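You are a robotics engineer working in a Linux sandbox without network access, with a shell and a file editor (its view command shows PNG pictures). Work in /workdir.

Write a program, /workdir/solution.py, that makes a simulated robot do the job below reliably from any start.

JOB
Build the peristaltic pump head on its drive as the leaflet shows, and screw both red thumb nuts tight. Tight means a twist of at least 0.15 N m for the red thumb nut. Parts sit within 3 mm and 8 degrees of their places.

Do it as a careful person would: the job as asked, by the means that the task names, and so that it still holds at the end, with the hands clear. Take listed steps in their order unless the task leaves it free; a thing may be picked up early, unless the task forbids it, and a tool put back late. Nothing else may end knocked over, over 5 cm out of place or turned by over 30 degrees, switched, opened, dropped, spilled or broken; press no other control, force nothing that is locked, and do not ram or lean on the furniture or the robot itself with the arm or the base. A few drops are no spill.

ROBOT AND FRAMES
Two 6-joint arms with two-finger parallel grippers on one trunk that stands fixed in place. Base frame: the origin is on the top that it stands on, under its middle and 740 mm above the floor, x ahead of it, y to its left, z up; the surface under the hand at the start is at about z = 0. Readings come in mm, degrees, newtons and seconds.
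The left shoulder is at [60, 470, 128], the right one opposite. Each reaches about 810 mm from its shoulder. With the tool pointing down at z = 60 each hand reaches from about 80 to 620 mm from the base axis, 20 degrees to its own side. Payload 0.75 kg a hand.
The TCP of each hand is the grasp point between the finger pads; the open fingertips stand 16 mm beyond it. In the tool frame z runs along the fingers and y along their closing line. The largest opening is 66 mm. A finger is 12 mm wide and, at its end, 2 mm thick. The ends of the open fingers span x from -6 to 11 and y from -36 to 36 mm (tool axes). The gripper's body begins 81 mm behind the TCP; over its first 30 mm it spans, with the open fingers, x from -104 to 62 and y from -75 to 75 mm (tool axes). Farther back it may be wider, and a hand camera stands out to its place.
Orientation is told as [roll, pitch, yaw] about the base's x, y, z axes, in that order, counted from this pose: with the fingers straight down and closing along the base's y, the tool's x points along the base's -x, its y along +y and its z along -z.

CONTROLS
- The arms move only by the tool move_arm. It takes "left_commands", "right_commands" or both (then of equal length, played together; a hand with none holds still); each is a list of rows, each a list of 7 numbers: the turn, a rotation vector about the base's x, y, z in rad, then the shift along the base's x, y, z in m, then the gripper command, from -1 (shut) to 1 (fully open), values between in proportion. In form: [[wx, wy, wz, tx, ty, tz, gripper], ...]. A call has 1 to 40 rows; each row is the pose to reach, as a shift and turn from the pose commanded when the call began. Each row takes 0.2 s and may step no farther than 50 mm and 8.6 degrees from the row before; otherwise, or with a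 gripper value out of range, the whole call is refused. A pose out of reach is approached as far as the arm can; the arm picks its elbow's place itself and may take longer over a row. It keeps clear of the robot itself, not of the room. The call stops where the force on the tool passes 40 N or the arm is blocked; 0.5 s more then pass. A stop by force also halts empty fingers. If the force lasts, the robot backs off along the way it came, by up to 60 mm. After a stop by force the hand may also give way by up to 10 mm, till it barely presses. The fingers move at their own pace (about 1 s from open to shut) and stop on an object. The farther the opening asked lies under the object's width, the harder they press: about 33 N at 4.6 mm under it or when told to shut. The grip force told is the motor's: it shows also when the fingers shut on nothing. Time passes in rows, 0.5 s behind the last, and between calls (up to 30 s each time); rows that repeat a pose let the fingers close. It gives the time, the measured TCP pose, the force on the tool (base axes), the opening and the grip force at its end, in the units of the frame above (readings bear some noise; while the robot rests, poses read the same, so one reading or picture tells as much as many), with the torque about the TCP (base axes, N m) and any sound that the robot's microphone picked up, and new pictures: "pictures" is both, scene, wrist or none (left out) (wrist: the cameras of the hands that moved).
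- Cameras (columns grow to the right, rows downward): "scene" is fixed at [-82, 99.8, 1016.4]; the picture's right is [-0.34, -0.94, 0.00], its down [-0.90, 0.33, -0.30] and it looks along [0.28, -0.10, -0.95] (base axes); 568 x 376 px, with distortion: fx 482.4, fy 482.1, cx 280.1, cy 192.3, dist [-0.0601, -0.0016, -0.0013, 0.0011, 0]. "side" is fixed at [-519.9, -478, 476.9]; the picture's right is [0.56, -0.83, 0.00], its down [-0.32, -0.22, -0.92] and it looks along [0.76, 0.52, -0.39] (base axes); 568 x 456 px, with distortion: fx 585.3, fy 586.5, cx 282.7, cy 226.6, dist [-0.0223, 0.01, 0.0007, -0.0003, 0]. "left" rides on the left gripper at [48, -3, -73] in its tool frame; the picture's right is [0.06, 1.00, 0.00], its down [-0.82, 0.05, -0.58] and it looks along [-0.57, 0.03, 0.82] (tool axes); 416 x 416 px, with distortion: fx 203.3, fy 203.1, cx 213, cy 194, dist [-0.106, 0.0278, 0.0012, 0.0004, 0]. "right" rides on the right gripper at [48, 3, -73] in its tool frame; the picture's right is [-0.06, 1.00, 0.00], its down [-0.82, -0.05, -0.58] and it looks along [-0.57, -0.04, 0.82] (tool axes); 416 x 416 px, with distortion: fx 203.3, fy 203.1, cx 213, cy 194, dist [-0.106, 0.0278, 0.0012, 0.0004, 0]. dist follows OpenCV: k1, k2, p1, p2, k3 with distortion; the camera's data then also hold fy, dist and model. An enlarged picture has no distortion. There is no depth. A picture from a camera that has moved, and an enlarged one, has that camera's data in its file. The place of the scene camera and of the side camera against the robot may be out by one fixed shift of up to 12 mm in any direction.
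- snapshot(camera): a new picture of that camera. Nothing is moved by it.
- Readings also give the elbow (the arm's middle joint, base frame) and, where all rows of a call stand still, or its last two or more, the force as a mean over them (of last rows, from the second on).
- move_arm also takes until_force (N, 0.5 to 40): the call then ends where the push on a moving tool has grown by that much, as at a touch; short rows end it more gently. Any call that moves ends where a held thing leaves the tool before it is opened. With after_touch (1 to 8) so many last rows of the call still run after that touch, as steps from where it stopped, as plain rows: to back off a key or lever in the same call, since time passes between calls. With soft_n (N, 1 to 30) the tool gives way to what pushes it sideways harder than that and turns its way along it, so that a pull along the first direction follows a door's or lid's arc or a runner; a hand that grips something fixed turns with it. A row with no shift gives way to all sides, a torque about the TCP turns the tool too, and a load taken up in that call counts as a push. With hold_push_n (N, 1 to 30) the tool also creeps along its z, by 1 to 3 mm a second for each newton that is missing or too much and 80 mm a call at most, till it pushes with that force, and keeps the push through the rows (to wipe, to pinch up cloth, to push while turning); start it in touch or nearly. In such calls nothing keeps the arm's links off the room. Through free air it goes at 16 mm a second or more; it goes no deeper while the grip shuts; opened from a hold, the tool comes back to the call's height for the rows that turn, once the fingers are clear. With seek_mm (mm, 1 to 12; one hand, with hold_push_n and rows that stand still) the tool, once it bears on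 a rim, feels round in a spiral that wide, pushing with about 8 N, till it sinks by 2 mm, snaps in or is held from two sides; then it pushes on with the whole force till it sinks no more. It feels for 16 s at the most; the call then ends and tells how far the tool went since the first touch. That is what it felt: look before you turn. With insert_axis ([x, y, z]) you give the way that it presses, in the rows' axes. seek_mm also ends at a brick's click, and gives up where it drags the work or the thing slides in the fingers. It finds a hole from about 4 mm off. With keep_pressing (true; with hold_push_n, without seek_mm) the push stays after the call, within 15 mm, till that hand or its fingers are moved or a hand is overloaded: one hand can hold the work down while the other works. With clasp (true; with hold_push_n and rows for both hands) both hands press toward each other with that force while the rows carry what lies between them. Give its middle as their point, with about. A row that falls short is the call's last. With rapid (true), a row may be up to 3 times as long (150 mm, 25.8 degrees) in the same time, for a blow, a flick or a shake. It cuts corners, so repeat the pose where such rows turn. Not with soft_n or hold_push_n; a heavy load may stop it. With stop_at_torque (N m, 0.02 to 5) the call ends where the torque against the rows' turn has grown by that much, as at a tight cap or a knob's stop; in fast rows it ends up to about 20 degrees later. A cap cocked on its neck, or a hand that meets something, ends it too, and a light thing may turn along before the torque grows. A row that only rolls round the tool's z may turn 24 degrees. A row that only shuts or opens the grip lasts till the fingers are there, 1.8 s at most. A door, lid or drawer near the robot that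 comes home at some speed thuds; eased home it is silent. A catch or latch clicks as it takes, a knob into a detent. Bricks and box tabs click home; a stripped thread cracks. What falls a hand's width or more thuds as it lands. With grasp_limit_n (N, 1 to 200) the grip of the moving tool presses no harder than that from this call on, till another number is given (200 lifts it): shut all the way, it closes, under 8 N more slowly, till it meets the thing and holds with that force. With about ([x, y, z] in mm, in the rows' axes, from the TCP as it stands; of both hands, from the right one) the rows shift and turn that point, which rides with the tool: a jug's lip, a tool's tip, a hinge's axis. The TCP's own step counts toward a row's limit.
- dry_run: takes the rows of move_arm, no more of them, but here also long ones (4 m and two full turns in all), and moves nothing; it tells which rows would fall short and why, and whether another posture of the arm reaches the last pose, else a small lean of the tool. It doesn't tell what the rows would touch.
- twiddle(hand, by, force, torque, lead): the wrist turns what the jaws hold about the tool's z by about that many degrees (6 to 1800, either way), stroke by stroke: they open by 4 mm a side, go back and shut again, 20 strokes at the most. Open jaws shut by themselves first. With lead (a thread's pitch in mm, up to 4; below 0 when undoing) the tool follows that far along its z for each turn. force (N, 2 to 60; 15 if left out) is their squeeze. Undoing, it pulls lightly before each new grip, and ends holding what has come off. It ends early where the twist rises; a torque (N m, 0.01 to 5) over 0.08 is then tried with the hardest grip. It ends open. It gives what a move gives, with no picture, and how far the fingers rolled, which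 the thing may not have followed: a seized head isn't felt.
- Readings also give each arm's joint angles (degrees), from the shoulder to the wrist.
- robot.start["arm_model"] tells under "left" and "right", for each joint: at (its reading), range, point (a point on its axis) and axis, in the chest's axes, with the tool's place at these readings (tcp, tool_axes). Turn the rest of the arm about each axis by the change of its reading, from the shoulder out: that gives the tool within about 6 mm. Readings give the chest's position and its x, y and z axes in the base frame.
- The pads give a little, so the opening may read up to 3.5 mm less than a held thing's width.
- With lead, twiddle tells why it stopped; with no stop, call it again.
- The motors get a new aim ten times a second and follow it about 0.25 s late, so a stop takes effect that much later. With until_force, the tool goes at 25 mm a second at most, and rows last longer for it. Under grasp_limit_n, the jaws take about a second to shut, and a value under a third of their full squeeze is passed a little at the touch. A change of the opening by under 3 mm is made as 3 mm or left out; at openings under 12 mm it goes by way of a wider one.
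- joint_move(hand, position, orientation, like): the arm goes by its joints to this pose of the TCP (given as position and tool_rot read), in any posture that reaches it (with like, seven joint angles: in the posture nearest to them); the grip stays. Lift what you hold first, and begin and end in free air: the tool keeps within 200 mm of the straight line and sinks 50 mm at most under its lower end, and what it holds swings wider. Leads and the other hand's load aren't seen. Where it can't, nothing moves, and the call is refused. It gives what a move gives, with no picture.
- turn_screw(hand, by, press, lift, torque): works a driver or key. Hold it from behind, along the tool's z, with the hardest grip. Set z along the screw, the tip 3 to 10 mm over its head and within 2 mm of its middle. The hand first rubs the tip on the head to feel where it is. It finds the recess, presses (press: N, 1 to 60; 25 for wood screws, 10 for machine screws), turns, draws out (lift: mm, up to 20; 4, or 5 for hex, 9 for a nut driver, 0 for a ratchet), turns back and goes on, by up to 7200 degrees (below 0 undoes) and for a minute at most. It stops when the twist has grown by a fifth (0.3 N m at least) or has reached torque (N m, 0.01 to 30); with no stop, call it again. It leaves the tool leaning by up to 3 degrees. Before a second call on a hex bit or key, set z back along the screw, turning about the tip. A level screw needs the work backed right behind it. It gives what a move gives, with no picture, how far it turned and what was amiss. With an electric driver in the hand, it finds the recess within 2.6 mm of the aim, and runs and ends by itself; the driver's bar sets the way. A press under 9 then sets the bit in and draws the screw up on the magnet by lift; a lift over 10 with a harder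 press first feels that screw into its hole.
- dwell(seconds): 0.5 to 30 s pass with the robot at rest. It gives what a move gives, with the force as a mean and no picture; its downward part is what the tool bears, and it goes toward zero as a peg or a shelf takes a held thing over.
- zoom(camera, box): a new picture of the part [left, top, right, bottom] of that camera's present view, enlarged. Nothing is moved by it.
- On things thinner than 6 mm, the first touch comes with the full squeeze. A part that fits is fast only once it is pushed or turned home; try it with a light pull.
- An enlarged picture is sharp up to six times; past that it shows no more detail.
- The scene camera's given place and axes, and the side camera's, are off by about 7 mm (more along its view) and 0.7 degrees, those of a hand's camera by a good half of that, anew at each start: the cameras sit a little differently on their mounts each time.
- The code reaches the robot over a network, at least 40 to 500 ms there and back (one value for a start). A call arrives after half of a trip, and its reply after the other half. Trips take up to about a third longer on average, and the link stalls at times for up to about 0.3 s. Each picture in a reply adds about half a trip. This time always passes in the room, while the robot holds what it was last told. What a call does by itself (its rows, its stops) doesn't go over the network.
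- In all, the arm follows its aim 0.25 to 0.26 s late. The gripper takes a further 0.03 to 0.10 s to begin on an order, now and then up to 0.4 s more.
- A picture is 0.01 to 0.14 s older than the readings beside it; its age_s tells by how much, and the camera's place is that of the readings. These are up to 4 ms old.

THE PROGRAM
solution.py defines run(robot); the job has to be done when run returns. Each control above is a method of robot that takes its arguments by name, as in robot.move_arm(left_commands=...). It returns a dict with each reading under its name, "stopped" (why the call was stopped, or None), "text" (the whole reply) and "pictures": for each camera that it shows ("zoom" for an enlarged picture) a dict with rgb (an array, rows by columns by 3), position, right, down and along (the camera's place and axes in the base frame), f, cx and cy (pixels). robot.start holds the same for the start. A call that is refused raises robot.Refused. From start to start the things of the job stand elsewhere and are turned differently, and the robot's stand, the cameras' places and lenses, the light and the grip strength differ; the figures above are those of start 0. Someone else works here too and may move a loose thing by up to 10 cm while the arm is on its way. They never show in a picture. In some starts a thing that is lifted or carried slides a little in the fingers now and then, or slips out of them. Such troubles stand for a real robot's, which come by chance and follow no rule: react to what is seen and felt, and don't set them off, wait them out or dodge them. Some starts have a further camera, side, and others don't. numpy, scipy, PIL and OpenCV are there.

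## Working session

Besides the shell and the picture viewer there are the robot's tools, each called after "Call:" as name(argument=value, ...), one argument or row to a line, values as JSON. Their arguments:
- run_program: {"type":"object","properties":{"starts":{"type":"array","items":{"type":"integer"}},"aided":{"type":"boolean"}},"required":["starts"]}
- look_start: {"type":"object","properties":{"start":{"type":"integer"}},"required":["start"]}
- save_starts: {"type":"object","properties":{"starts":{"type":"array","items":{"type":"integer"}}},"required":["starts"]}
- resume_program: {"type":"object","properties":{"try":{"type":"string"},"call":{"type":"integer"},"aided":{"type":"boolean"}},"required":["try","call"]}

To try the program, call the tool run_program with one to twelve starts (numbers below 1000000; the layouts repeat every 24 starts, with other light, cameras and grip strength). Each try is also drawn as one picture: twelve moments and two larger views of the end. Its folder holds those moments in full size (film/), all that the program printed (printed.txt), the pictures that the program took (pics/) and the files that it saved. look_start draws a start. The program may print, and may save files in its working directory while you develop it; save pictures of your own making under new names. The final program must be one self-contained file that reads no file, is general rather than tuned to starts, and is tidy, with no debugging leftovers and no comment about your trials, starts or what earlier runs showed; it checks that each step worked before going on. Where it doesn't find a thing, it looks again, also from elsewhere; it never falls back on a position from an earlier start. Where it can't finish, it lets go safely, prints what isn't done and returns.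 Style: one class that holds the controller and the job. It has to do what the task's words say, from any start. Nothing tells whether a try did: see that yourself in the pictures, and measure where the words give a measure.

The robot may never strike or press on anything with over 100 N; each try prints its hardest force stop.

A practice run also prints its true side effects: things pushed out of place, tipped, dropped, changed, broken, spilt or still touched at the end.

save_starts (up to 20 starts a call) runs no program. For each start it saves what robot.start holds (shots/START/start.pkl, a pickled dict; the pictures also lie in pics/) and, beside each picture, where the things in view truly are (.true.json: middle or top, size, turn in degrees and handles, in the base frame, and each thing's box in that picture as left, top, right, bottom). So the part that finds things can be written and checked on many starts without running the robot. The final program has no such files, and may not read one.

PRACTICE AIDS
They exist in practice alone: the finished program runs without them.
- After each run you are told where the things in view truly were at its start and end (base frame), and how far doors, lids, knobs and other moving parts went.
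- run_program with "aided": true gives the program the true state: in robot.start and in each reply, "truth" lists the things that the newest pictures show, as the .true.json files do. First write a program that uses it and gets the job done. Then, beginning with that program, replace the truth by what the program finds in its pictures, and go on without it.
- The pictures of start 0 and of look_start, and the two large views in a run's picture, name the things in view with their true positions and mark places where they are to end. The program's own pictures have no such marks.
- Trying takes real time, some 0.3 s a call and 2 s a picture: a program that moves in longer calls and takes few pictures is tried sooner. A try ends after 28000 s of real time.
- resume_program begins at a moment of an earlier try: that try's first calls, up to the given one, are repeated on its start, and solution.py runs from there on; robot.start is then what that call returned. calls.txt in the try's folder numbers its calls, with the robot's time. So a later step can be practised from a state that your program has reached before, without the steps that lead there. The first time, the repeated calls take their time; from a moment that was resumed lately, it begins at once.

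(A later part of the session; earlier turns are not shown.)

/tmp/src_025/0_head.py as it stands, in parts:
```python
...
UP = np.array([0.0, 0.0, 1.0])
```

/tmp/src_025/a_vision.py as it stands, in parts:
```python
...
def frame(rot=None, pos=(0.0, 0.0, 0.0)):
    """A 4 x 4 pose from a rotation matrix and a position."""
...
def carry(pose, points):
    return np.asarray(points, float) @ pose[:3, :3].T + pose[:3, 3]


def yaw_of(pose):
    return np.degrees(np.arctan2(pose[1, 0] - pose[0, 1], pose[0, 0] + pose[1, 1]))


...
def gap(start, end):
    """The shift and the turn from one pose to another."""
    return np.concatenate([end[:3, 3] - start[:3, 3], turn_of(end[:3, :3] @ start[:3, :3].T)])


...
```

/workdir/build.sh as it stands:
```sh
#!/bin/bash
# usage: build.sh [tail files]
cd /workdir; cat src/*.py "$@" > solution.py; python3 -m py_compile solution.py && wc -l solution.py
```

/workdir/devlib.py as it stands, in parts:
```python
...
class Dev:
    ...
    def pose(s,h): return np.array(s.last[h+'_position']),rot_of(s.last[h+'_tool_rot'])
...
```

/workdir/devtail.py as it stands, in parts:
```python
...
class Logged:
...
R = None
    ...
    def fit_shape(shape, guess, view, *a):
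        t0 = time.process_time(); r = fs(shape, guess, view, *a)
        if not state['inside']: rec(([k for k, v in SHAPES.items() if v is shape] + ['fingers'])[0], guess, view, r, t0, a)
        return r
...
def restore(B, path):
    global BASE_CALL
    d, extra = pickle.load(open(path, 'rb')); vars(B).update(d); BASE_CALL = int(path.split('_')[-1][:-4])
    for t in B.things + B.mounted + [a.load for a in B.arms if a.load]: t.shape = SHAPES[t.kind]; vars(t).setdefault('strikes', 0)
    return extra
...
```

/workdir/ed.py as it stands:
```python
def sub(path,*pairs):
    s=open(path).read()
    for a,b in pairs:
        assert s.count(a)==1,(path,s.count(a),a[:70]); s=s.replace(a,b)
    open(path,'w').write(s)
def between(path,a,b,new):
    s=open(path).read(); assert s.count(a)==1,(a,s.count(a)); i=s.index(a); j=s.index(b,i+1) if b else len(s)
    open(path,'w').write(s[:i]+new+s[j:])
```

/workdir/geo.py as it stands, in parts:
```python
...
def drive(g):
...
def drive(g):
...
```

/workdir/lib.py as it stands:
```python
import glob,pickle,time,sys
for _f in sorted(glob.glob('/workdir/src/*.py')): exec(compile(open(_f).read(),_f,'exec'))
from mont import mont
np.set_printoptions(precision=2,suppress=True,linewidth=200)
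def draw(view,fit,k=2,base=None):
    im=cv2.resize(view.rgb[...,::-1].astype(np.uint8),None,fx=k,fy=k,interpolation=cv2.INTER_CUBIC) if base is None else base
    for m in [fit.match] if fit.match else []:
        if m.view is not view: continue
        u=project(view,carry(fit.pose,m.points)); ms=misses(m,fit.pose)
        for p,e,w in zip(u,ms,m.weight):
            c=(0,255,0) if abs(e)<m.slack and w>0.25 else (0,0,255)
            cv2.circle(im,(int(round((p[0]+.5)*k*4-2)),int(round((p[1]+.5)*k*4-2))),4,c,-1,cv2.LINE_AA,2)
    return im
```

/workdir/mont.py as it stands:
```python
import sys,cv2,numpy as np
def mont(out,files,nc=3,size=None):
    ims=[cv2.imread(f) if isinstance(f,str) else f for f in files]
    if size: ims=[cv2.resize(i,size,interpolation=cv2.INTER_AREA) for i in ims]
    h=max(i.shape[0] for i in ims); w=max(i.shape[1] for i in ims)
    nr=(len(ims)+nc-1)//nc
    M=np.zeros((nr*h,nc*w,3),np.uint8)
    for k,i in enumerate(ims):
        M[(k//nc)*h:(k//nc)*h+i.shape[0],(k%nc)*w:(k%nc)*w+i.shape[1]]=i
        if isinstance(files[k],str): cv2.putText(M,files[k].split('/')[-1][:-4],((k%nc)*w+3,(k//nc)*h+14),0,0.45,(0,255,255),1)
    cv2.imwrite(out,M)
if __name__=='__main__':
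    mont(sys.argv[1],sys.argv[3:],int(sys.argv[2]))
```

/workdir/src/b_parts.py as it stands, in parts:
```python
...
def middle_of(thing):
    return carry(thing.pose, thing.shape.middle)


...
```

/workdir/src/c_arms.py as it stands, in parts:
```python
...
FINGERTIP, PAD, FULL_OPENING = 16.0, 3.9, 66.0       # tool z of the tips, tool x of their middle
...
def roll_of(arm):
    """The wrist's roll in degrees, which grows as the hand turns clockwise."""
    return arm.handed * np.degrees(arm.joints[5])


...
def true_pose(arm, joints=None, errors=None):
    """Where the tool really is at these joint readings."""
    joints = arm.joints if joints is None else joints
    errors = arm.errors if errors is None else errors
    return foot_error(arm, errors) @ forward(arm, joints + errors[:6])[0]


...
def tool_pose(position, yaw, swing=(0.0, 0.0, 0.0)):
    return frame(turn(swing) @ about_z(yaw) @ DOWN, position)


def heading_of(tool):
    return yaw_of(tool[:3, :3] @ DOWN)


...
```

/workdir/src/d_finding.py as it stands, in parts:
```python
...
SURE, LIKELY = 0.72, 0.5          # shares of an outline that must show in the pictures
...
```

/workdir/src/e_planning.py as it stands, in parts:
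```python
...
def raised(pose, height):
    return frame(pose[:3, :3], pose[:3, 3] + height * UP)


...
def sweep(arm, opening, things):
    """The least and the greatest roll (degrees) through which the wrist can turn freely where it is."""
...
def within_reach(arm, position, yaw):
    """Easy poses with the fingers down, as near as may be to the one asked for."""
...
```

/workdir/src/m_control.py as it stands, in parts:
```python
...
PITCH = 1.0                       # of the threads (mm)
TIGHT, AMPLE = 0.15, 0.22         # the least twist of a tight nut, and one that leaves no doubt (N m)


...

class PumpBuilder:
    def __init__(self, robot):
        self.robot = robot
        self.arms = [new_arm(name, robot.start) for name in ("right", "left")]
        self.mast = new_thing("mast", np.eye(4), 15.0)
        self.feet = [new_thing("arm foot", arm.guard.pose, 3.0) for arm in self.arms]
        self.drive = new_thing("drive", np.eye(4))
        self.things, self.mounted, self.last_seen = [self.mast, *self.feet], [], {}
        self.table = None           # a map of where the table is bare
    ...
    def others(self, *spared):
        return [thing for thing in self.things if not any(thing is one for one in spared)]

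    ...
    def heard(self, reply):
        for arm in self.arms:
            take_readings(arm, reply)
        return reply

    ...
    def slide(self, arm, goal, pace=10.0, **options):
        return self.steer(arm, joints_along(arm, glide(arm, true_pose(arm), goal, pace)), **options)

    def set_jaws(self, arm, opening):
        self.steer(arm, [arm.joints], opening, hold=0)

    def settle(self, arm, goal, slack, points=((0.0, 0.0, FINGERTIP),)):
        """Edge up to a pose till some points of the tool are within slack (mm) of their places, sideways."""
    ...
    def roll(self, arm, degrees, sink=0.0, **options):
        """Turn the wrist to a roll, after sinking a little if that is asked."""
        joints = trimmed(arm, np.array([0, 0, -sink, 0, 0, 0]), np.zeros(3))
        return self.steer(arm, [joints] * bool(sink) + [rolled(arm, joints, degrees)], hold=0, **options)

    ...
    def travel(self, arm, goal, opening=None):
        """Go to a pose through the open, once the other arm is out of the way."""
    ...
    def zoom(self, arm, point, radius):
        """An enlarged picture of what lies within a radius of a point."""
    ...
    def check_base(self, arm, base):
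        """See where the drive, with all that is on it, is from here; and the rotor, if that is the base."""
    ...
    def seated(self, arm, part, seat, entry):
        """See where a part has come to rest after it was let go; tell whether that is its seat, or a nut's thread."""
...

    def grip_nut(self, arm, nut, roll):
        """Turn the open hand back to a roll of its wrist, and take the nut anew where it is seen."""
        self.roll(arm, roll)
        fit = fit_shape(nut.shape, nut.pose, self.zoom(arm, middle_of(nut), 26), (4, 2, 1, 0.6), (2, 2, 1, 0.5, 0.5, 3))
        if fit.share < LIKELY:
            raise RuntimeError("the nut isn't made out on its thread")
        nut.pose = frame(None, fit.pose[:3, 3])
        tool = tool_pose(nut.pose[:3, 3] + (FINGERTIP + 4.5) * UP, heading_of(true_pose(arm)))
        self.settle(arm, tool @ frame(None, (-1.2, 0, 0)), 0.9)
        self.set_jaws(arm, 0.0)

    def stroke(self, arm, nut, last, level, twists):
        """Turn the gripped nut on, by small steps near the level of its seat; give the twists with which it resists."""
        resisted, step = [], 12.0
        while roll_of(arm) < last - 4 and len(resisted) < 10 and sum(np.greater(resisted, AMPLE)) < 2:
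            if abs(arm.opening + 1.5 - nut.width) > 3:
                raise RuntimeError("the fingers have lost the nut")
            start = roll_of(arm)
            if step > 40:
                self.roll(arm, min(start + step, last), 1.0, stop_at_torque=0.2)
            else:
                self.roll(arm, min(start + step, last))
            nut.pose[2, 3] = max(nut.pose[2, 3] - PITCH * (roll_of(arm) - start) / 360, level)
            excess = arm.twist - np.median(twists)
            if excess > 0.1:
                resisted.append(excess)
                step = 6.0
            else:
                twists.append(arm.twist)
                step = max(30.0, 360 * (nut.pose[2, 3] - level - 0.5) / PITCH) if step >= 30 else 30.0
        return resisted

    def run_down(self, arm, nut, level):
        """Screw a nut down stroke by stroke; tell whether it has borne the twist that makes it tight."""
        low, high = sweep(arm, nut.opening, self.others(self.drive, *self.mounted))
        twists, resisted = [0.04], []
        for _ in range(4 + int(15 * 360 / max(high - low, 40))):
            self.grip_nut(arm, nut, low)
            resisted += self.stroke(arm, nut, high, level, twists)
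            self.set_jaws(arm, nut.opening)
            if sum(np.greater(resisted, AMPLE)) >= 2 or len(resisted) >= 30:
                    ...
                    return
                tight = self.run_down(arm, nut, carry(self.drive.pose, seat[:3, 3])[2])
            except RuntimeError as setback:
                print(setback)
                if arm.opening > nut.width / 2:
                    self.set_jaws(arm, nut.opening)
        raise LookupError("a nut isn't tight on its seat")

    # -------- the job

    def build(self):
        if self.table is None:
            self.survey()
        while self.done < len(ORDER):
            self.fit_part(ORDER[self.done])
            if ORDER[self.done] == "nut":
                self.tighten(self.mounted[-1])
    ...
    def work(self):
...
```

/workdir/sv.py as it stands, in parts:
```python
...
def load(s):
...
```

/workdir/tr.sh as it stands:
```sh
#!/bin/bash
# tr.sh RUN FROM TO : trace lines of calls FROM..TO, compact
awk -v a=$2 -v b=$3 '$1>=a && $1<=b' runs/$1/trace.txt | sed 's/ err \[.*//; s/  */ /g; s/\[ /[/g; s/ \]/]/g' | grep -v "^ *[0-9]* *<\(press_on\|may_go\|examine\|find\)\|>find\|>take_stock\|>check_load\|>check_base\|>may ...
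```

```bash
cd /workdir && export OMP_NUM_THREADS=1; cat > /tmp/e.py <<'EOF'
from ed import *
between('src/m_control.py','    def grip_nut(self','    # -------- the job','''    def grip_nut(self, arm, nut, roll):
        """Turn the open hand back to a roll of its wrist, and take the nut anew where it is seen."""
        self.roll(arm, roll, -2.0, stop_at_torque=0.5)
        fit = fit_shape(nut.shape, nut.pose, self.zoom(arm, middle_of(nut), 26), (4, 2, 1, 0.6), (2, 2, 1, 0.5, 0.5, 3))
        if fit.share < LIKELY:
            raise RuntimeError("the nut isn't made out on its thread")
        nut.pose = frame(None, fit.pose[:3, 3])
        tool = tool_pose(nut.pose[:3, 3] + (FINGERTIP + 4.5) * UP, heading_of(true_pose(arm)))
        self.settle(arm, tool @ frame(None, (-1.2, 0, 0)), 0.9)
        self.set_jaws(arm, 0.0)
        if abs(arm.opening + 1.5 - nut.width) > 3:
            raise RuntimeError("the fingers have missed the nut")

    def stroke(self, arm, nut, last, level):
        """Turn the gripped nut on, by small steps near the level of its seat, till it is tight or the pads slip.

        Give the twists with which it has resisted.
        """
        resisted, step, width, anchor = [], 10.0, arm.opening, true_pose(arm)
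        while roll_of(arm) < last - 4 and len(resisted) < 9 and not is_tight(resisted):
            start, long = roll_of(arm), step > 40
            if long:
                self.roll(arm, min(start + step, last), 1.0, stop_at_torque=0.2)
            else:
                self.roll(arm, min(start + step, last))
            nut.pose[2, 3] = max(nut.pose[2, 3] - PITCH * (roll_of(arm) - start) / 360, level)
            twist = arm.twist - np.median(nut.idle)
            strayed = arm.opening < width - 1.1 or (not long and np.linalg.norm(gap(anchor, true_pose(arm))[:2]) > 2.4)
            if resisted or strayed or twist > 0.085:
                resisted.append(twist)
                step = 6.0
                if strayed or twist < 0.65 * max(resisted):
                    break
            else:
                nut.idle.append(arm.twist)
                step, anchor = max(22.0, 360 * (nut.pose[2, 3] - level - 1.0) / PITCH), true_pose(arm)
        return resisted

    def run_down(self, arm, nut, level):
        """Screw a nut down stroke by stroke till it resists; give the twists with which it does."""
        low, high = sweep(arm, nut.opening, self.others(self.drive, *self.mounted))
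        for _ in range(4 + int(15 * 360 / max(high - low, 40))):
            self.grip_nut(arm, nut, low)
            resisted = self.stroke(arm, nut, high, level)
            self.set_jaws(arm, nut.opening)
            if resisted:
                return resisted
        raise RuntimeError("the nut turns without getting tight")

    def tighten(self, nut):
        """Screw a nut that sits on its thread tight, and see that it is down on its seat."""
        arm, twists, nut.idle = nut.arm, [], [0.04]
        for _ in range(14):
            try:
                self.slide(arm, raised(true_pose(arm), max(0.0, nut.pose[2, 3] + 40 - true_pose(arm)[2, 3])))
                self.travel(arm, next(within_reach(arm, nut.pose[:3, 3] + 42 * UP, heading_of(true_pose(arm)))), nut.opening)
                self.check_base(arm, self.drive)
                if is_tight(twists) and self.seated(arm, nut, self.drive.pose @ nut.seat, 0.0):
                    return
                twists += self.run_down(arm, nut, carry(self.drive.pose, nut.seat[:3, 3])[2])
            except RuntimeError as setback:
                print(setback)
                if arm.opening > nut.width / 2:
                    self.set_jaws(arm, nut.opening)
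        raise LookupError("a nut isn't known to be tight on its seat")

''')
sub('src/m_control.py',
('''TIGHT, AMPLE = 0.15, 0.22         # the least twist of a tight nut, and one that leaves no doubt (N m)
''','''TIGHT = 0.15                      # the least twist of a tight nut (N m)
'''),
('''class PumpBuilder:''','''def is_tight(twists):
    """Whether a nut that has borne these twists is tight: the nearer they are to the least, the more it takes."""
    return any(np.sum(np.greater(twists, TIGHT + margin)) >= count for margin, count in ((0.07, 2), (0.025, 5), (0.01, 10)))


class PumpBuilder:'''))
EOF
PYTHONPATH=. python3 /tmp/e.py; cat t_res.py
```

```text
RESUME = True
def dev(B):
    restore(B, '/workdir/runs/025_start122/ckpt_275.pkl'); B.heard(R.start); a = B.arms[0]; a.lead = np.zeros(6); a.asked = 0.0
    for k in range(1, 9):
        B.roll(a, 74 - 28.6 * k, 1.0 * (k == 1), stop_at_torque=0.2)
        if k in (2, 5, 8):
            r = R.snapshot(camera='right'); R.say([(t['name'][:6], t['centre']) for t in r['truth'] if 'nut' in t['name'] or 'drive' in t['name']])
```

```bash
cd /workdir && cat > t_res.py <<'EOF'
RESUME = True
def dev(B):
    restore(B, '/workdir/runs/030_start173/ckpt_322.pkl'); B.heard(R.start)
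    B.tighten(B.mounted[-1]); B.done += 1
    B.work(); print('done', B.done)
EOF
./build.sh devtail.py t_res.py; sed -n 320,324p runs/030_start173/calls.txt | cut -c1-150
```

```text
1962 solution.py
320 573.6 s move_arm
321 575.1 s move_arm
322 575.2 s zoom
323 576.8 s move_arm
324 578.9 s move_arm
```

Call:
resume_program(
  try="030_start173",
  call=322,
)

```text
start 173: the program ran to its end; ended at 877 s after 215 calls; force stops 0; side effects: none; picture: runs/031_start173/film.png
truly, at the start (base frame, mm): pump drive middle [196.0, 77.0, 58.0], turned 177.0 degrees; rotor middle [1.0, -192.0, 16.0], turned 23.0 degrees; rotor plate middle [287.0, -247.0, 22.0], turned -85.0 degrees; roller middle [-20.0, 192.0, 10.0], turned 155.0 degrees; roller middle [71.0, 173.0, 10.0], turned -21.0 degrees; roller middle [188.0, -277.0, 10.0], turned -111.0 degrees; roller middle [268.0, -54.0, 10.0], turned -142.0 degrees; tube cassette middle [134.0, 273.0, 13.0], turned 16.0 degrees; red thumb nut middle [-2.0, 337.0, 7.0], turned -153.0 degrees; red thumb nut middle [6.0, 142.0, 7.0], turned 68.0 degrees; rotor rest middle [283.0, -204.0, 9.0], turned -85.0 degrees; pump head leaflet middle [497.0, 19.0, 133.0], turned -92.0 degrees
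truly, at the end (base frame, mm): pump drive middle [196.0, 77.0, 58.0], turned 177.0 degrees; rotor middle [197.0, 91.0, 85.0], turned 87.0 degrees; rotor plate middle [197.0, 92.0, 99.0], turned 86.0 degrees; roller middle [198.0, 112.0, 85.0], turned -142.0 degrees; roller middle [176.0, 93.0, 85.0], turned 67.0 degrees; roller middle [195.0, 70.0, 85.0], turned -58.0 degrees; roller middle [218.0, 90.0, 85.0], turned 36.0 degrees; tube cassette middle [195.0, 78.0, 79.0], turned 177.0 degrees; red thumb nut middle [196.0, 91.0, 110.0], turned 39.0 degrees; red thumb nut middle [193.0, 27.0, 99.0], turned -3.0 degrees; rotor rest middle [283.0, -204.0, 9.0], turned -85.0 degrees
done 9
```

```bash
cd /workdir && cat > nuts.sh <<'EOF'
#!/bin/bash
# nuts.sh RUN : the twists read while tightening
awk '/>tighten/{printf "\nTIGHTEN "} />stroke/{s=1; printf "\n  %s ", $3} s&&/ mv /{for(i=1;i<=NF;i++) if($i ~ /^j-?[0-9]/) printf "%s:%s ", substr($i,2), substr($(i+1),2)} /<stroke/{s=0} /PRINT/{printf "\n  %s", $0}' runs/$1/trace.txt | sed 's/0\././g' | cut -c1-${2:-230}; echo
EOF
chmod +x nuts.sh; ./nuts.sh 031_start173
```

```text
TIGHTEN 
  L -143:.08 156:.04 
  L -144:.07 156:.04 
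  L -143:.05 156:.02 
  L -144:.06 156:.07 
  L -144:.05 156:.03 
  L -144:.03 -7:.03 15:.04 37:.03 59:.04 80:.03 102:.04 124:.02 146:.05 157:.05 
  L -143:.02 -121:.02 -99:.04 -78:.01 -56:.00 -34:.00 -12:.06 10:-.02 31:.14 37:.08 
  L -141:.15 -135:.10 
  L -145:.28 -140:.26 -134:.18 
  L -143:.28 -137:.23 -131:.17 
TIGHTEN 
  L -149:.06 150:.04 
  L -148:.03 151:.04 
  L -150:.04 150:.07 
  L -149:.01 151:.07 
  L -149:.04 150:.03 
  L -150:.06 -61:.01 -39:.04 -18:.01 4:.02 26:.03 48:-.02 70:.00 92:.01 114:.03 136:.07 151:.04 
  L -149:.05 -128:.11 -107:.21 -100:.21 -94:.27 -88:.21 -82:.15 
  L -151:.27 -145:.24 -139:.13 
  215 PRINT done 9
```

```bash
cd /workdir && ./build.sh devtail.py
```

```text
1957 solution.py
```

Call:
run_program(
  starts=[215,207,211,212,193],
)

```text
start 215: the program ran to its end; ended at 747 s after 443 calls; force stops 0; side effects: none; picture: runs/032_start215/film.png
truly, at the start (base frame, mm): pump drive middle [216.0, -50.0, 58.0], turned -122.0 degrees; rotor middle [61.0, -330.0, 29.0], turned 57.0 degrees; rotor plate middle [208.0, -302.0, 22.0], turned -89.0 degrees; roller middle [65.0, 69.0, 10.0], turned 175.0 degrees; roller middle [72.0, -170.0, 10.0], turned -99.0 degrees; roller middle [68.0, -310.0, 10.0], turned -172.0 degrees; roller middle [280.0, -437.0, 10.0], turned -10.0 degrees; tube cassette middle [266.0, 155.0, 13.0], turned 80.0 degrees; red thumb nut middle [77.0, 148.0, 7.0], turned -138.0 degrees; red thumb nut middle [107.0, 355.0, 7.0], turned 32.0 degrees; rotor rest middle [207.0, -258.0, 9.0], turned -89.0 degrees; pump head leaflet middle [478.0, -82.0, 133.0], turned -86.0 degrees
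truly, at the end (base frame, mm): pump drive middle [216.0, -50.0, 58.0], turned -122.0 degrees; rotor middle [204.0, -43.0, 85.0], turned -31.0 degrees; rotor plate middle [204.0, -43.0, 99.0], turned -121.0 degrees; roller middle [186.0, -32.0, 85.0], turned -76.0 degrees; roller middle [222.0, -54.0, 85.0], turned 78.0 degrees; roller middle [215.0, -25.0, 85.0], turned 141.0 degrees; roller middle [193.0, -61.0, 85.0], turned 109.0 degrees; tube cassette middle [215.0, -50.0, 79.0], turned -122.0 degrees; red thumb nut middle [204.0, -43.0, 110.0], turned 71.0 degrees; red thumb nut middle [107.0, 355.0, 7.0], turned 32.0 degrees; rotor rest middle [207.0, -258.0, 9.0], turned -89.0 degrees; pump head leaflet middle [478.0, -82.0, 133.0], turned -86.0 degrees
Gave up: no nut is to be seen that a hand can take. Not done: nut.
done 8

start 207: the program ran to its end; ended at 748 s after 460 calls; force stops 0; side effects: none; picture: runs/032_start207/film.png
truly, at the start (base frame, mm): pump drive middle [243.0, -23.0, 58.0], turned 53.0 degrees; rotor middle [29.0, -204.0, 16.0], turned 98.0 degrees; rotor plate middle [213.0, -301.0, 22.0], turned -99.0 degrees; roller middle [314.0, -160.0, 10.0], turned 118.0 degrees; roller middle [1.0, -291.0, 10.0], turned 53.0 degrees; roller middle [112.0, -295.0, 10.0], turned 33.0 degrees; roller middle [75.0, -12.0, 10.0], turned -85.0 degrees; tube cassette middle [232.0, 277.0, 13.0], turned 48.0 degrees; red thumb nut middle [42.0, 130.0, 7.0], turned -35.0 degrees; red thumb nut middle [293.0, 156.0, 7.0], turned 15.0 degrees; rotor rest middle [220.0, -258.0, 9.0], turned -99.0 degrees; pump head leaflet middle [502.0, 52.0, 133.0], turned -87.0 degrees
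truly, at the end (base frame, mm): pump drive middle [242.0, -22.0, 58.0], turned 53.0 degrees; rotor middle [254.0, -30.0, 85.0], turned 53.0 degrees; rotor plate middle [254.0, -30.0, 99.0], turned -126.0 degrees; roller middle [241.0, -47.0, 85.0], turned 140.0 degrees; roller middle [237.0, -17.0, 85.0], turned 71.0 degrees; roller middle [270.0, -43.0, 85.0], turned 70.0 degrees; roller middle [267.0, -14.0, 85.0], turned -2.0 degrees; tube cassette middle [243.0, -22.0, 79.0], turned 53.0 degrees; red thumb nut middle [202.0, 9.0, 99.0], turned -85.0 degrees; red thumb nut middle [254.0, -30.0, 110.0], turned -8.0 degrees; rotor rest middle [220.0, -258.0, 9.0], turned -99.0 degrees
done 9

start 211: the program ran to its end; ended at 825 s after 384 calls; force stops 1, the hardest at 45 N; side effects: none; picture: runs/032_start211/film.png
truly, at the start (base frame, mm): pump drive middle [147.0, 50.0, 58.0], turned -86.0 degrees; rotor middle [12.0, -282.0, 16.0], turned 24.0 degrees; rotor plate middle [98.0, -215.0, 22.0], turned -94.0 degrees; roller middle [-61.0, -57.0, 10.0], turned 7.0 degrees; roller middle [268.0, 58.0, 10.0], turned 86.0 degrees; roller middle [247.0, -62.0, 10.0], turned 127.0 degrees; roller middle [28.0, 100.0, 10.0], turned 80.0 degrees; tube cassette middle [181.0, 297.0, 13.0], turned -72.0 degrees; red thumb nut middle [207.0, 187.0, 7.0], turned 31.0 degrees; red thumb nut middle [-18.0, 127.0, 7.0], turned 154.0 degrees; pump head leaflet middle [430.0, 112.0, 133.0], turned -80.0 degrees; rotor rest middle [101.0, -172.0, 9.0], turned -94.0 degrees
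truly, at the end (base frame, mm): pump drive middle [147.0, 50.0, 58.0], turned -86.0 degrees; rotor middle [133.0, 49.0, 85.0], turned -173.0 degrees; rotor plate middle [98.0, -215.0, 22.0], turned -94.0 degrees; roller middle [301.0, -113.0, 8.0], turned 165.0 degrees; roller middle [130.0, 69.0, 85.0], turned 14.0 degrees; roller middle [135.0, 28.0, 85.0], turned -166.0 degrees; roller middle [153.0, 51.0, 85.0], turned -52.0 degrees; tube cassette middle [181.0, 297.0, 13.0], turned -72.0 degrees; red thumb nut middle [207.0, 187.0, 7.0], turned 31.0 degrees; red thumb nut middle [-18.0, 127.0, 7.0], turned 154.0 degrees; rotor rest middle [101.0, -172.0, 9.0], turned -94.0 degrees; pump head leaflet middle [430.0, 112.0, 133.0], turned -80.0 degrees
no free way for the left hand
Gave up: no roller is to be seen that a hand can take. Not done: rolle
done 4

start 212: the program ran to its end; ended at 924 s after 561 calls; force stops 0; side effects: none; picture: runs/032_start212/film.png
truly, at the start (base frame, mm): pump drive middle [268.0, 38.0, 58.0], turned -175.0 degrees; rotor middle [32.0, -186.0, 16.0], turned 127.0 degrees; rotor plate middle [311.0, -203.0, 22.0], turned -80.0 degrees; roller middle [148.0, -313.0, 10.0], turned 83.0 degrees; roller middle [82.0, -286.0, 10.0], turned 167.0 degrees; roller middle [121.0, -27.0, 10.0], turned -12.0 degrees; roller middle [209.0, -278.0, 10.0], turned -146.0 degrees; tube cassette middle [277.0, 236.0, 13.0], turned -90.0 degrees; red thumb nut middle [73.0, -2.0, 7.0], turned 0.0 degrees; red thumb nut middle [168.0, 156.0, 7.0], turned 119.0 degrees; pump head leaflet middle [491.0, 80.0, 133.0], turned -86.0 degrees; rotor rest middle [304.0, -160.0, 9.0], turned -80.0 degrees
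truly, at the end (base frame, mm): pump drive middle [269.0, 36.0, 58.0], turned -177.0 degrees; rotor middle [268.0, 50.0, 85.0], turned -176.0 degrees; rotor plate middle [268.0, 50.0, 99.0], turned -87.0 degrees; roller middle [247.0, 48.0, 85.0], turned -138.0 degrees; roller middle [269.0, 29.0, 85.0], turned -22.0 degrees; roller middle [289.0, 51.0, 85.0], turned 64.0 degrees; roller middle [266.0, 70.0, 85.0], turned -111.0 degrees; tube cassette middle [268.0, 36.0, 79.0], turned -177.0 degrees; red thumb nut middle [272.0, -14.0, 99.0], turned 54.0 degrees; red thumb nut middle [268.0, 50.0, 110.0], turned 47.0 degrees; rotor rest middle [304.0, -160.0, 9.0], turned -80.0 degrees
done 9

start 193: the program ran to its end; ended at 597 s after 433 calls; force stops 0; side effects: none; picture: runs/032_start193/film.png
truly, at the start (base frame, mm): pump drive middle [247.0, -5.0, 58.0], turned 26.0 degrees; rotor middle [215.0, -365.0, 16.0], turned -124.0 degrees; rotor plate middle [202.0, -267.0, 22.0], turned -90.0 degrees; roller middle [90.0, -323.0, 10.0], turned 140.0 degrees; roller middle [283.0, -145.0, 10.0], turned -154.0 degrees; roller middle [117.0, -174.0, 10.0], turned -144.0 degrees; roller middle [94.0, 42.0, 10.0], turned 89.0 degrees; tube cassette middle [259.0, 295.0, 13.0], turned 41.0 degrees; red thumb nut middle [181.0, 175.0, 7.0], turned 104.0 degrees; red thumb nut middle [28.0, 210.0, 7.0], turned -43.0 degrees; pump head leaflet middle [505.0, 72.0, 133.0], turned -90.0 degrees; rotor rest middle [201.0, -223.0, 9.0], turned -90.0 degrees
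truly, at the end (base frame, mm): pump drive middle [246.0, -5.0, 58.0], turned 26.0 degrees; rotor middle [252.0, -17.0, 85.0], turned -64.0 degrees; rotor plate middle [253.0, -17.0, 99.0], turned -155.0 degrees; roller middle [262.0, -36.0, 85.0], turned 0.0 degrees; roller middle [234.0, -26.0, 85.0], turned -127.0 degrees; roller middle [244.0, 2.0, 85.0], turned -76.0 degrees; roller middle [271.0, -8.0, 85.0], turned 71.0 degrees; tube cassette middle [247.0, -5.0, 79.0], turned 26.0 degrees; red thumb nut middle [225.0, 41.0, 99.0], turned 105.0 degrees; red thumb nut middle [252.0, -17.0, 110.0], turned -93.0 degrees; rotor rest middle [201.0, -223.0, 9.0], turned -90.0 degrees
done 9
```

```bash
cd /workdir; cat > hi.sh <<'EOF'
#!/bin/bash
# hi.sh RUN FROM TO : high-level trace
./tr.sh $1 $2 $3 170 | grep -E "CHECKP|PRINT|>take |>set_down|>mount|>face|>forget|>examine|fit [a-z ]*\* |>let_go|>stages|<stages|<insert|<inspect|stopp|force|left the|REFUS|>nudge|>shove" | cut -c1-${4:-120}
EOF
chmod +x hi.sh; ./hi.sh 032_start215 300 500 | head -70; echo; ./hi.sh 032_start211 130 400 | head -120
```

```text
309 mv 1 went [-0.9 0.1 -3.5] off [-0.8 0.3 -1.3 0.2 0.1 0.2] F [2.6 -7.4 7.4] w 18.6 j107 M-0.04 12 w 2 (left hand): th
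310 >let_go L 12.0
313 <inspect True
313 CHECKPOINT 313
398 CHECKPOINT 398
398 >stages nut[108.6 356.1 -2.8] [[266.8 -74.1 92.3]]
398 <stages [7]
442 PRINT Gave up: no nut is to be seen that a hand can take. Not done: nut.

139 <insert True
139 >let_go L 45.0
142 <inspect True
142 CHECKPOINT 142
142 >take R roller[-57.2 -54.4 -0.5] grip(16.0, 7, -15)/0
144 >examine R roller[-57.2 -54.4 -0.5]
145 fit roller* 0.96/121 at [-56.5 -58.2 -2.1] yaw 0.0 tilt 0.1 d [0.7 -3.8 -1.6 -0.1 0.1 0.]
146 >take L roller[-56.5 -58.2 -2.1] grip(16.0, 7, -30)/345
147 PRINT no free way for the left hand
147 >take L roller[-56.5 -58.2 -2.1] grip(16.0, 7, 30)/165
149 >examine L roller[-56.5 -58.2 -2.1]
150 fit roller* 0.98/120 at [-52.5 -57.9 -3.4] yaw 0.2 tilt 1.0 d [4. 0.3 -1.3 1. 0.1 0.2]
151 fit roller* 0.00/0 at [-161.5 -123. 0.] yaw 0.0 tilt 0.0 d [0. 0. 0. 0. 0. 0.]
151 fit roller* 0.00/0 at [-162.7 -114.5 7.6] yaw 0.0 tilt 90.0 d [0. 0. 0. 0. 0. 0.]
151 fit roller* 0.32/22 at [-118.8 -173.1 0.6] yaw -0.0 tilt 0.6 d [-2.1 -0.7 0.6 0.1 0.6 -0.]
151 fit roller* 0.73/30 at [-109.7 -174.4 8.7] yaw -0.3 tilt 77.7 d [7.5 -9.8 1.1 -74.8 -60. -60.4]
158 >mount L rotor[138.5 47.6 69.1] [[21. 0. 6.]]
158 >stages roller[-52.5 -57.9 -3.4] [[117.6 45.7 75.1]]
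158 <stages [12]
158 >set_down L [12]
162 mv 7 went [5.9 -3.4 -11.5] off [8.8 -6.9 36.7 -3.8 -1.1 1.] F [1.3 -0.7 3.2] w 14.6 j105 M0.05 w 8 (left hand): the 
164 mv 16 went [0.6 0.8 -0.8] off [9.9 -7.2 60. -4.4 -1.1 1.3] F [-0.9 4.4 -2.] w 14.6 j105 M-0.01 10 w 6 (left hand): t
164 >let_go L
166 >take L roller[302.2 -12.2 48.3] grip(16.0, 7, 0)/195
167 >examine L roller[302.2 -12.2 48.3]
168 fit roller* 0.02/2 at [301.2 -7.3 48.4] yaw 1.3 tilt 0.2 d [-1. 4.9 0.1 -0.2 -0. -0.]
168 >forget roller[302.2 -12.2 48.3]
169 fit roller* 0.48/61 at [305.6 -114. -1.1] yaw 0.0 tilt 0.2 d [0.2 2.1 -1.1 -0.1 0.1 0.]
169 fit roller* 0.74/87 at [301.8 -125.9 5.9] yaw 13.4 tilt 100.2 d [-3.1 -18. -1.7 165.4 -30.1 -48.6]
169 >face [-126.3 -380.4 8.5] 90
171 >examine R roller[-121.5 -388.4 6.7]
172 fit roller* 0.11/11 at [-127.3 -388.6 6.9] yaw -5.0 tilt 80.1 d [-5.7 -0.1 0.1 -0.8 0.3 -6.2]
172 >forget roller[-121.5 -388.4 6.7]
172 >face [304.7 -117. 4.2] 90
173 >examine R roller[301.8 -125.9 5.9]
174 fit roller* 1.00/94 at [300. -127.1 9.2] yaw 15.0 tilt 91.0 d [-1.8 -1.2 3.2 8.8 -2.6 1.5]
174 fit roller* 0.21/26 at [301.8 -119.9 -0.4] yaw 0.2 tilt 1.8 d [-0.7 -1.6 -0.4 0.1 -1.7 0.2]
174 fit roller* 0.94/107 at [305. -109.3 10.4] yaw 14.8 tilt 94.0 d [2. -1.1 2.8 -0.2 -30.8 -16.3]
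175 >stages roller[300. -127.1 9.2] [[117.6 45.7 75.1]]
175 <stages [12]
175 >stages roller[305.3 -108.9 8.8] [[117.6 45.7 75.1]]
175 <stages [12]
175 >face [-126.3 -380.4 0.] 240
179 fit roller* 0.23/18 at [-124.2 -374.7 -0.8] yaw 0.0 tilt 0.3 d [2.6 0.3 -0.8 0.2 0.1 0.]
179 fit roller* 0.75/54 at [-119.2 -383.2 6.6] yaw 0.5 tilt 79.0 d [8.9 -17.5 -1. -153.2 -37.5 -36.7]
179 >face [-123.9 -375.2 8.4] 90
180 >examine R roller[-119.2 -383.2 6.6]
181 fit roller* 0.13/13 at [-121.5 -380.7 7.] yaw -0.8 tilt 79.4 d [-2.3 2.5 0.4 -0.4 -0.1 -1.4]
181 >forget roller[-119.2 -383.2 6.6]
181 >face [-123.9 -375.2 0.] 240
185 fit roller* 0.25/17 at [-120.8 -372.2 -0.9] yaw 0.0 tilt 0.3 d [3.2 -0.6 -0.9 0.2 0.1 0.]
185 fit roller* 0.82/54 at [-116.7 -381.3 6.8] yaw 1.0 tilt 78.8 d [8.6 -18.9 -0.8 -152.8 -38. -36.5]
185 >face [-121.5 -373.3 8.7] 90
186 >examine R roller[-116.7 -381.3 6.8]
187 fit roller* 0.13/13 at [-116.9 -377.5 7.] yaw 2.9 tilt 78.6 d [-0.2 3.8 0.2 0.3 -0.1 2.1]
187 >forget roller[-116.7 -381.3 6.8]
187 >face [-121.5 -373.3 0.] 240
191 fit roller* 0.25/17 at [-122.8 -373.2 -0.7] yaw 0.0 tilt 0.3 d [2.4 -0.8 -0.7 0.2 0.1 0.]
191 fit roller* 0.82/55 at [-116.4 -380.6 6.3] yaw -0.0 tilt 78.2 d [10. -17.4 -1.3 -152.8 -36.4 -36.5]
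191 >face [-121.1 -372.5 8.3] 90
192 >examine R roller[-116.4 -380.6 6.3]
193 fit roller* 0.17/17 at [-115.1 -376.8 6.] yaw 1.3 tilt 80.1 d [1.3 3.8 -0.3 -1.6 -1.1 1.4]
193 >forget roller[-116.4 -380.6 6.3]
193 >face [-121.1 -372.5 0.] 240
197 fit roller* 0.23/17 at [-124.1 -372.7 -0.6] yaw 0.0 tilt 0.2 d [2.2 -0.2 -0.6 0.2 0.1 0.]
197 fit roller* 0.81/54 at [-119.8 -381.7 7.] yaw 1.2 tilt 78.7 d [7.7 -18.5 -0.6 -152.6 -38.4 -36.5]
197 >face [-124.6 -373.7 8.9] 90
198 >examine R roller[-119.8 -381.7 7.]
199 fit roller* 0.12/12 at [-120.9 -378.8 6.7] yaw -1.9 tilt 78.0 d [-1.1 2.9 -0.4 0.5 0.7 -3.4]
199 >forget roller[-119.8 -381.7 7.]
199 >face [-124.6 -373.7 0.] 240
203 fit roller* 0.26/18 at [-122.7 -373.5 -0.7] yaw 0.0 tilt 0.3 d [2.3 -0.5 -0.7 0.2 0.1 0.]
203 fit roller* 0.81/54 at [-117.7 -382.1 6.7] yaw 0.6 tilt 79.5 d [8.7 -18.3 -0.9 -153.5 -38. -37.1]
203 >face [-122.4 -374.1 8.5] 90
204 >examine R roller[-117.7 -382.1 6.7]
205 fit roller* 0.17/17 at [-121.4 -379.3 6.4] yaw 1.2 tilt 80.1 d [-3.8 2.8 -0.4 -0.5 -0.3 0.6]
205 >forget roller[-117.7 -382.1 6.7]
205 >face [-122.4 -374.1 0.] 240
209 fit roller* 0.22/17 at [-123.8 -375.3 -0.7] yaw 0.0 tilt 0.3 d [2.4 0.1 -0.7 0.2 0.1 0.]
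209 fit roller* 0.74/54 at [-118.7 -383.6 6.6] yaw 0.4 tilt 78.2 d [8.9 -17.4 -1. -152.7 -36.8 -36.3]
209 >face [-123.3 -375.6 8.6] 90
210 >examine R roller[-118.7 -383.6 6.6]
211 fit roller* 0.14/14 at [-119.4 -379.5 6.7] yaw 3.5 tilt 78.8 d [-0.8 4.1 0.1 -0.3 -0.7 3.5]
211 >forget roller[-118.7 -383.6 6.6]
211 >face [-123.3 -375.6 0.] 240
215 fit roller* 0.23/18 at [-124.6 -372.9 -0.6] yaw 0.0 tilt 0.3 d [2.2 -0. -0.6 0.2 0.1 0.]
215 fit roller* 0.77/54 at [-119.7 -381.4 6.8] yaw 0.8 tilt 79.0 d [8.4 -17.8 -0.8 -153. -37.9 -36.7]
215 >face [-124.5 -373.4 8.6] 90
216 >examine R roller[-119.7 -381.4 6.8]
217 fit roller* 0.13/13 at [-119.1 -378.5 6.] yaw 2.9 tilt 79.8 d [0.6 2.9 -0.7 -0.5 -0.7 2.3]
217 >forget roller[-119.7 -381.4 6.8]
217 >face [-124.5 -373.4 0.] 240
221 fit roller* 0.23/17 at [-124.5 -373.8 -0.5] yaw -0.0 tilt 0.2 d [1.7 -0.6 -0.5 0.2 0.1 -0.]
221 fit roller* 0.82/55 at [-119.7 -382.3 7.] yaw 1.0 tilt 78.1 d [7.8 -18.4 -0.6 -152.2 -37.8 -36.3]
221 >face [-124.5 -374.4 8.9] 90
222 >examine R roller[-119.7 -382.3 7.]
223 fit roller* 0.18/18 at [-121. -379.2 6.2] yaw 1.7 tilt 76.4 d [-1.3 3.1 -0.8 1.5 0.8 0.9]
223 >forget roller[-119.7 -382.3 7.]
223 >face [-124.5 -374.4 0.] 240
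227 fit roller* 0.26/18 at [-123.2 -371.9 -0.6] yaw 0.0 tilt 0.3 d [2.2 -0.7 -0.6 0.2 0.1 0.]
227 fit roller* 0.82/55 at [-117.7 -380. 6.6] yaw 0.3 tilt 78.6 d [9. -18. -1. -153. -37. -36.6]
227 >face [-122.4 -371.9 8.5] 90
228 >examine R roller[-117.7 -380. 6.6]
229 fit roller* 0.12/12 at [-116.9 -375. 6.4] yaw 2.7 tilt 77.0 d [0.8 5. -0.3 1.6 0.6 2.7]
229 >forget roller[-117.7 -380. 6.6]
229 >face [-122.4 -371.9 0.] 240
233 fit roller* 0.24/18 at [-123.8 -374.4 -0.6] yaw 0.0 tilt 0.3 d [2.1 -0.4 -0.6 0.2 0.1 0.]
233 fit roller* 0.82/55 at [-118.3 -382.5 6.7] yaw -0.7 tilt 78.6 d [8.9 -17.7 -0.9 -153.7 -35.5 -36.6]
233 >face [-122.8 -374.4 8.6] 90
234 >examine R roller[-118.3 -382.5 6.7]
235 fit roller* 0.15/15 at [-120.5 -377.5 6.2] yaw 1.1 tilt 79.1 d [-2.2 5. -0.4 -0.3 -0.5 2.]
235 >forget roller[-118.3 -382.5 6.7]
235 >face [-122.8 -374.4 0.] 240
239 fit roller* 0.23/19 at [-123.9 -374.5 -0.9] yaw 0.0 tilt 0.3 d [2.8 0.7 -0.9 0.2 0.2 0.]
239 fit roller* 0.75/55 at [-119.6 -383.4 6.7] yaw 1.0 tilt 78.9 d [8.5 -17.4 -0.9 -152.7 -38.3 -36.7]
239 >face [-124.4 -375.4 8.6] 90
240 >examine R roller[-119.6 -383.4 6.7]
241 fit roller* 0.16/16 at [-121.3 -380.5 6.5] yaw 1.8 tilt 79.4 d [-1.7 2.9 -0.3 -0.4 -0.4 0.9]
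241 >forget roller[-119.6 -383.4 6.7]
241 >face [-124.4 -375.4 0.] 240
```

View /workdir/runs/032_start211/film.png

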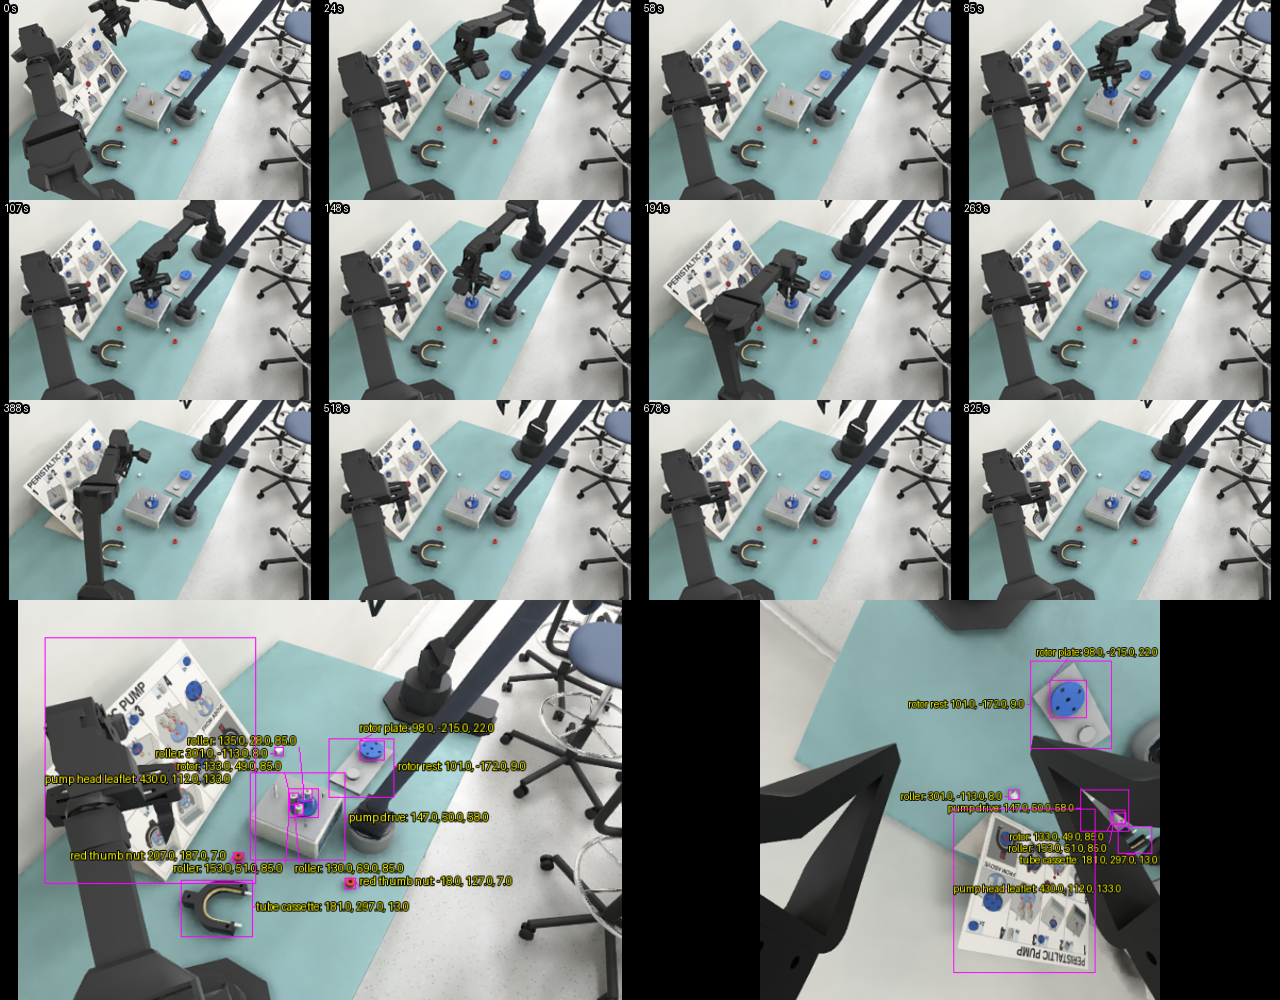

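```bash
cd /workdir && export OMP_NUM_THREADS=1; ./tr.sh 032_start211 158 166 200; python3 - <<'EOF'
from lib import *
L=pickle.load(open('runs/032_start211/log.pkl','rb'))
for e in L:
    if e.get('n') in (160,161,162,163,164) and 'r' in e and e['call']=='move_arm':
        r=e['r']; print(e['n'],r['stopped'],r['left_position'],r['left_tool_rot'],r['left_joint angles'],r['left_elbow'],r['left_ft_force'])
S,_=pickle.load(open('runs/032_start211/ckpt_142.pkl','rb'))
for t in S['things']: print(t.kind,t.pose[:3,3],'%.0f'%yaw_of(t.pose),t.doubt)
print([a.errors*np.array([57.3]*6+[1,1,1,57.3,57.3]) for a in S['arms']])
EOF
ls runs/032_start211/film/
```

```text
158 fit held roller 0.92/58 at [-1.6 0.1 16.3] yaw -166.8 tilt 150.4 d [1.1 0. -1.5 0. 0.3 0.2]
158 >mount L rotor[138.5 47.6 69.1] [[21. 0. 6.]]
158 >stages roller[-52.5 -57.9 -3.4] [[117.6 45.7 75.1]]
158 <stages [12]
158 >set_down L [12]
158 >travel L [285.6 -2.3 60.] None
160 mv 44 went [347.3 49.5 33.7] off [2.9 -3.4 15.1 -1.3 -0.4 -0.7] F [1.9 -2.7 25.] w 14.6 j110 M-0.18 
161 fit held roller 0.97/61 at [-1.6 0.2 16.2] yaw -166.8 tilt 150.4 d [0. 0. -0.1 0. 0. 0.]
161 >settle L [285.6 -2.3 26.9] 2.0
162 mv 7 went [5.9 -3.4 -11.5] off [8.8 -6.9 36.7 -3.8 -1.1 1.] F [1.3 -0.7 3.2] w 14.6 j105 M0.05 w 8 (left hand): the force on the tool passed its limit a
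163 mv 5 went [0.5 -1.2 0.2] off [9.3 -8. 36.8 -4.3 -1.1 0.9] F [7.5 -5.5 38.6] w 14.6 j105 M-0.11 
163 >press_on L [285.6 -2.3 2.9] 10
164 mv 16 went [0.6 0.8 -0.8] off [9.9 -7.2 60. -4.4 -1.1 1.3] F [-0.9 4.4 -2.] w 14.6 j105 M-0.01 10 w 6 (left hand): the force on the tool changed by as much
164 >let_go L
165 mv 1 went [0.2 0.6 0.9] off [0.2 0.6 0.9 0.8 0.2 -0.8] F [-2. 4.8 -0.5] w 27.6 j106 M-0.10 
166 mv 5 went [0.5 -0.3 41.1] off [0.5 -0.3 -3.9 1. 0.4 0.1] F [-0.7 -1.5 -4.] w 27.6 j112 M-0.06 
166 <let_go roller[302.2 -12.2 48.3]
166 >fetch roller [[117.6 45.7 75.1]]
166 >take L roller[302.2 -12.2 48.3] grip(16.0, 7, 0)/195
166 >travel L [298.5 -7.8 114.1] 28.0
160 None [283.8, -8.1, 75.3] [-5.2, 31.7, 156.2] [75.1, 28.1, 0.0, 85.6, -34.7, 55.0, -109.8] [110.1, 282.9, 365.1] [1.9, -2.7, 25.0]
162 stopped in row 8 (left hand): the force on the tool passed its limit at 45 N (the readings are from after the stop); the commanded pose is now the measured one [289.4, -11.9, 63.7] [-2.6, 33.3, 159.1] [74.7, 29.1, 0.0, 86.8, -37.0, 51.5, -105.2] [112.0, 278.9, 361.1] [1.3, -0.7, 3.2]
163 None [289.8, -13.1, 63.8] [-2.1, 33.5, 159.2] [74.6, 29.1, 0.0, 86.9, -37.1, 50.9, -105.0] [112.0, 278.9, 361.1] [7.5, -5.5, 38.6]
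164 stopped in row 6 (left hand): the force on the tool changed by as much as was asked; the commanded pose now lies on the row's line, as far along as the tool got [290.4, -12.3, 63.0] [-1.9, 33.5, 159.7] [74.5, 29.1, 0.0, 87.0, -37.0, 50.8, -104.7] [113.1, 279.0, 360.9] [-0.9, 4.4, -2.0]
mast [ 5.8  -0.07  0.99] 0 1.5
arm foot [  59.74 -471.37    0.  ] 0 3.0
arm foot [ 60.26 471.15   0.  ] 0 3.0
drive [138.67  46.94   0.18] -87 0.0
leaflet [436. 108.   0.] -81 10.0
rest [ 104.99 -176.14   -0.02] 85 1.5
cassette [172. 288.   0.] -72 5.0
plate [  99.2  -216.06   14.83] -5 5.0
nut [207.75 180.07  -2.29] 0 5.0
nut [-13.24 126.75  -4.78] 0 1.5
roller [-57.21 -54.36  -0.45] 0 5.0
roller [-121.53 -388.43    6.75] 1 5.0
rotor [138.55  47.57  69.12] -175 0.0
roller [140.06  26.88  76.13] 63 0.0
roller [136.4   68.18  75.11] -71 0.0
roller [159.16  49.17  76.48] -130 0.0
[array([-1.23, -0.28,  0.03,  1.27,  1.03,  0.42, -0.16, -1.26, -0.25,  0.1 , -0.03]), array([-1.47, -0.31,  0.27,  2.99, -1.6 ,  4.33,  0.16,  1.26,  0.62, -0.09, -0.18])]
00_0s.png
01_24s.png
02_58s.png
03_85s.png
04_107s.png
05_148s.png
06_194s.png
07_263s.png
08_388s.png
09_518s.png
10_678s.png
11_825s.png
```

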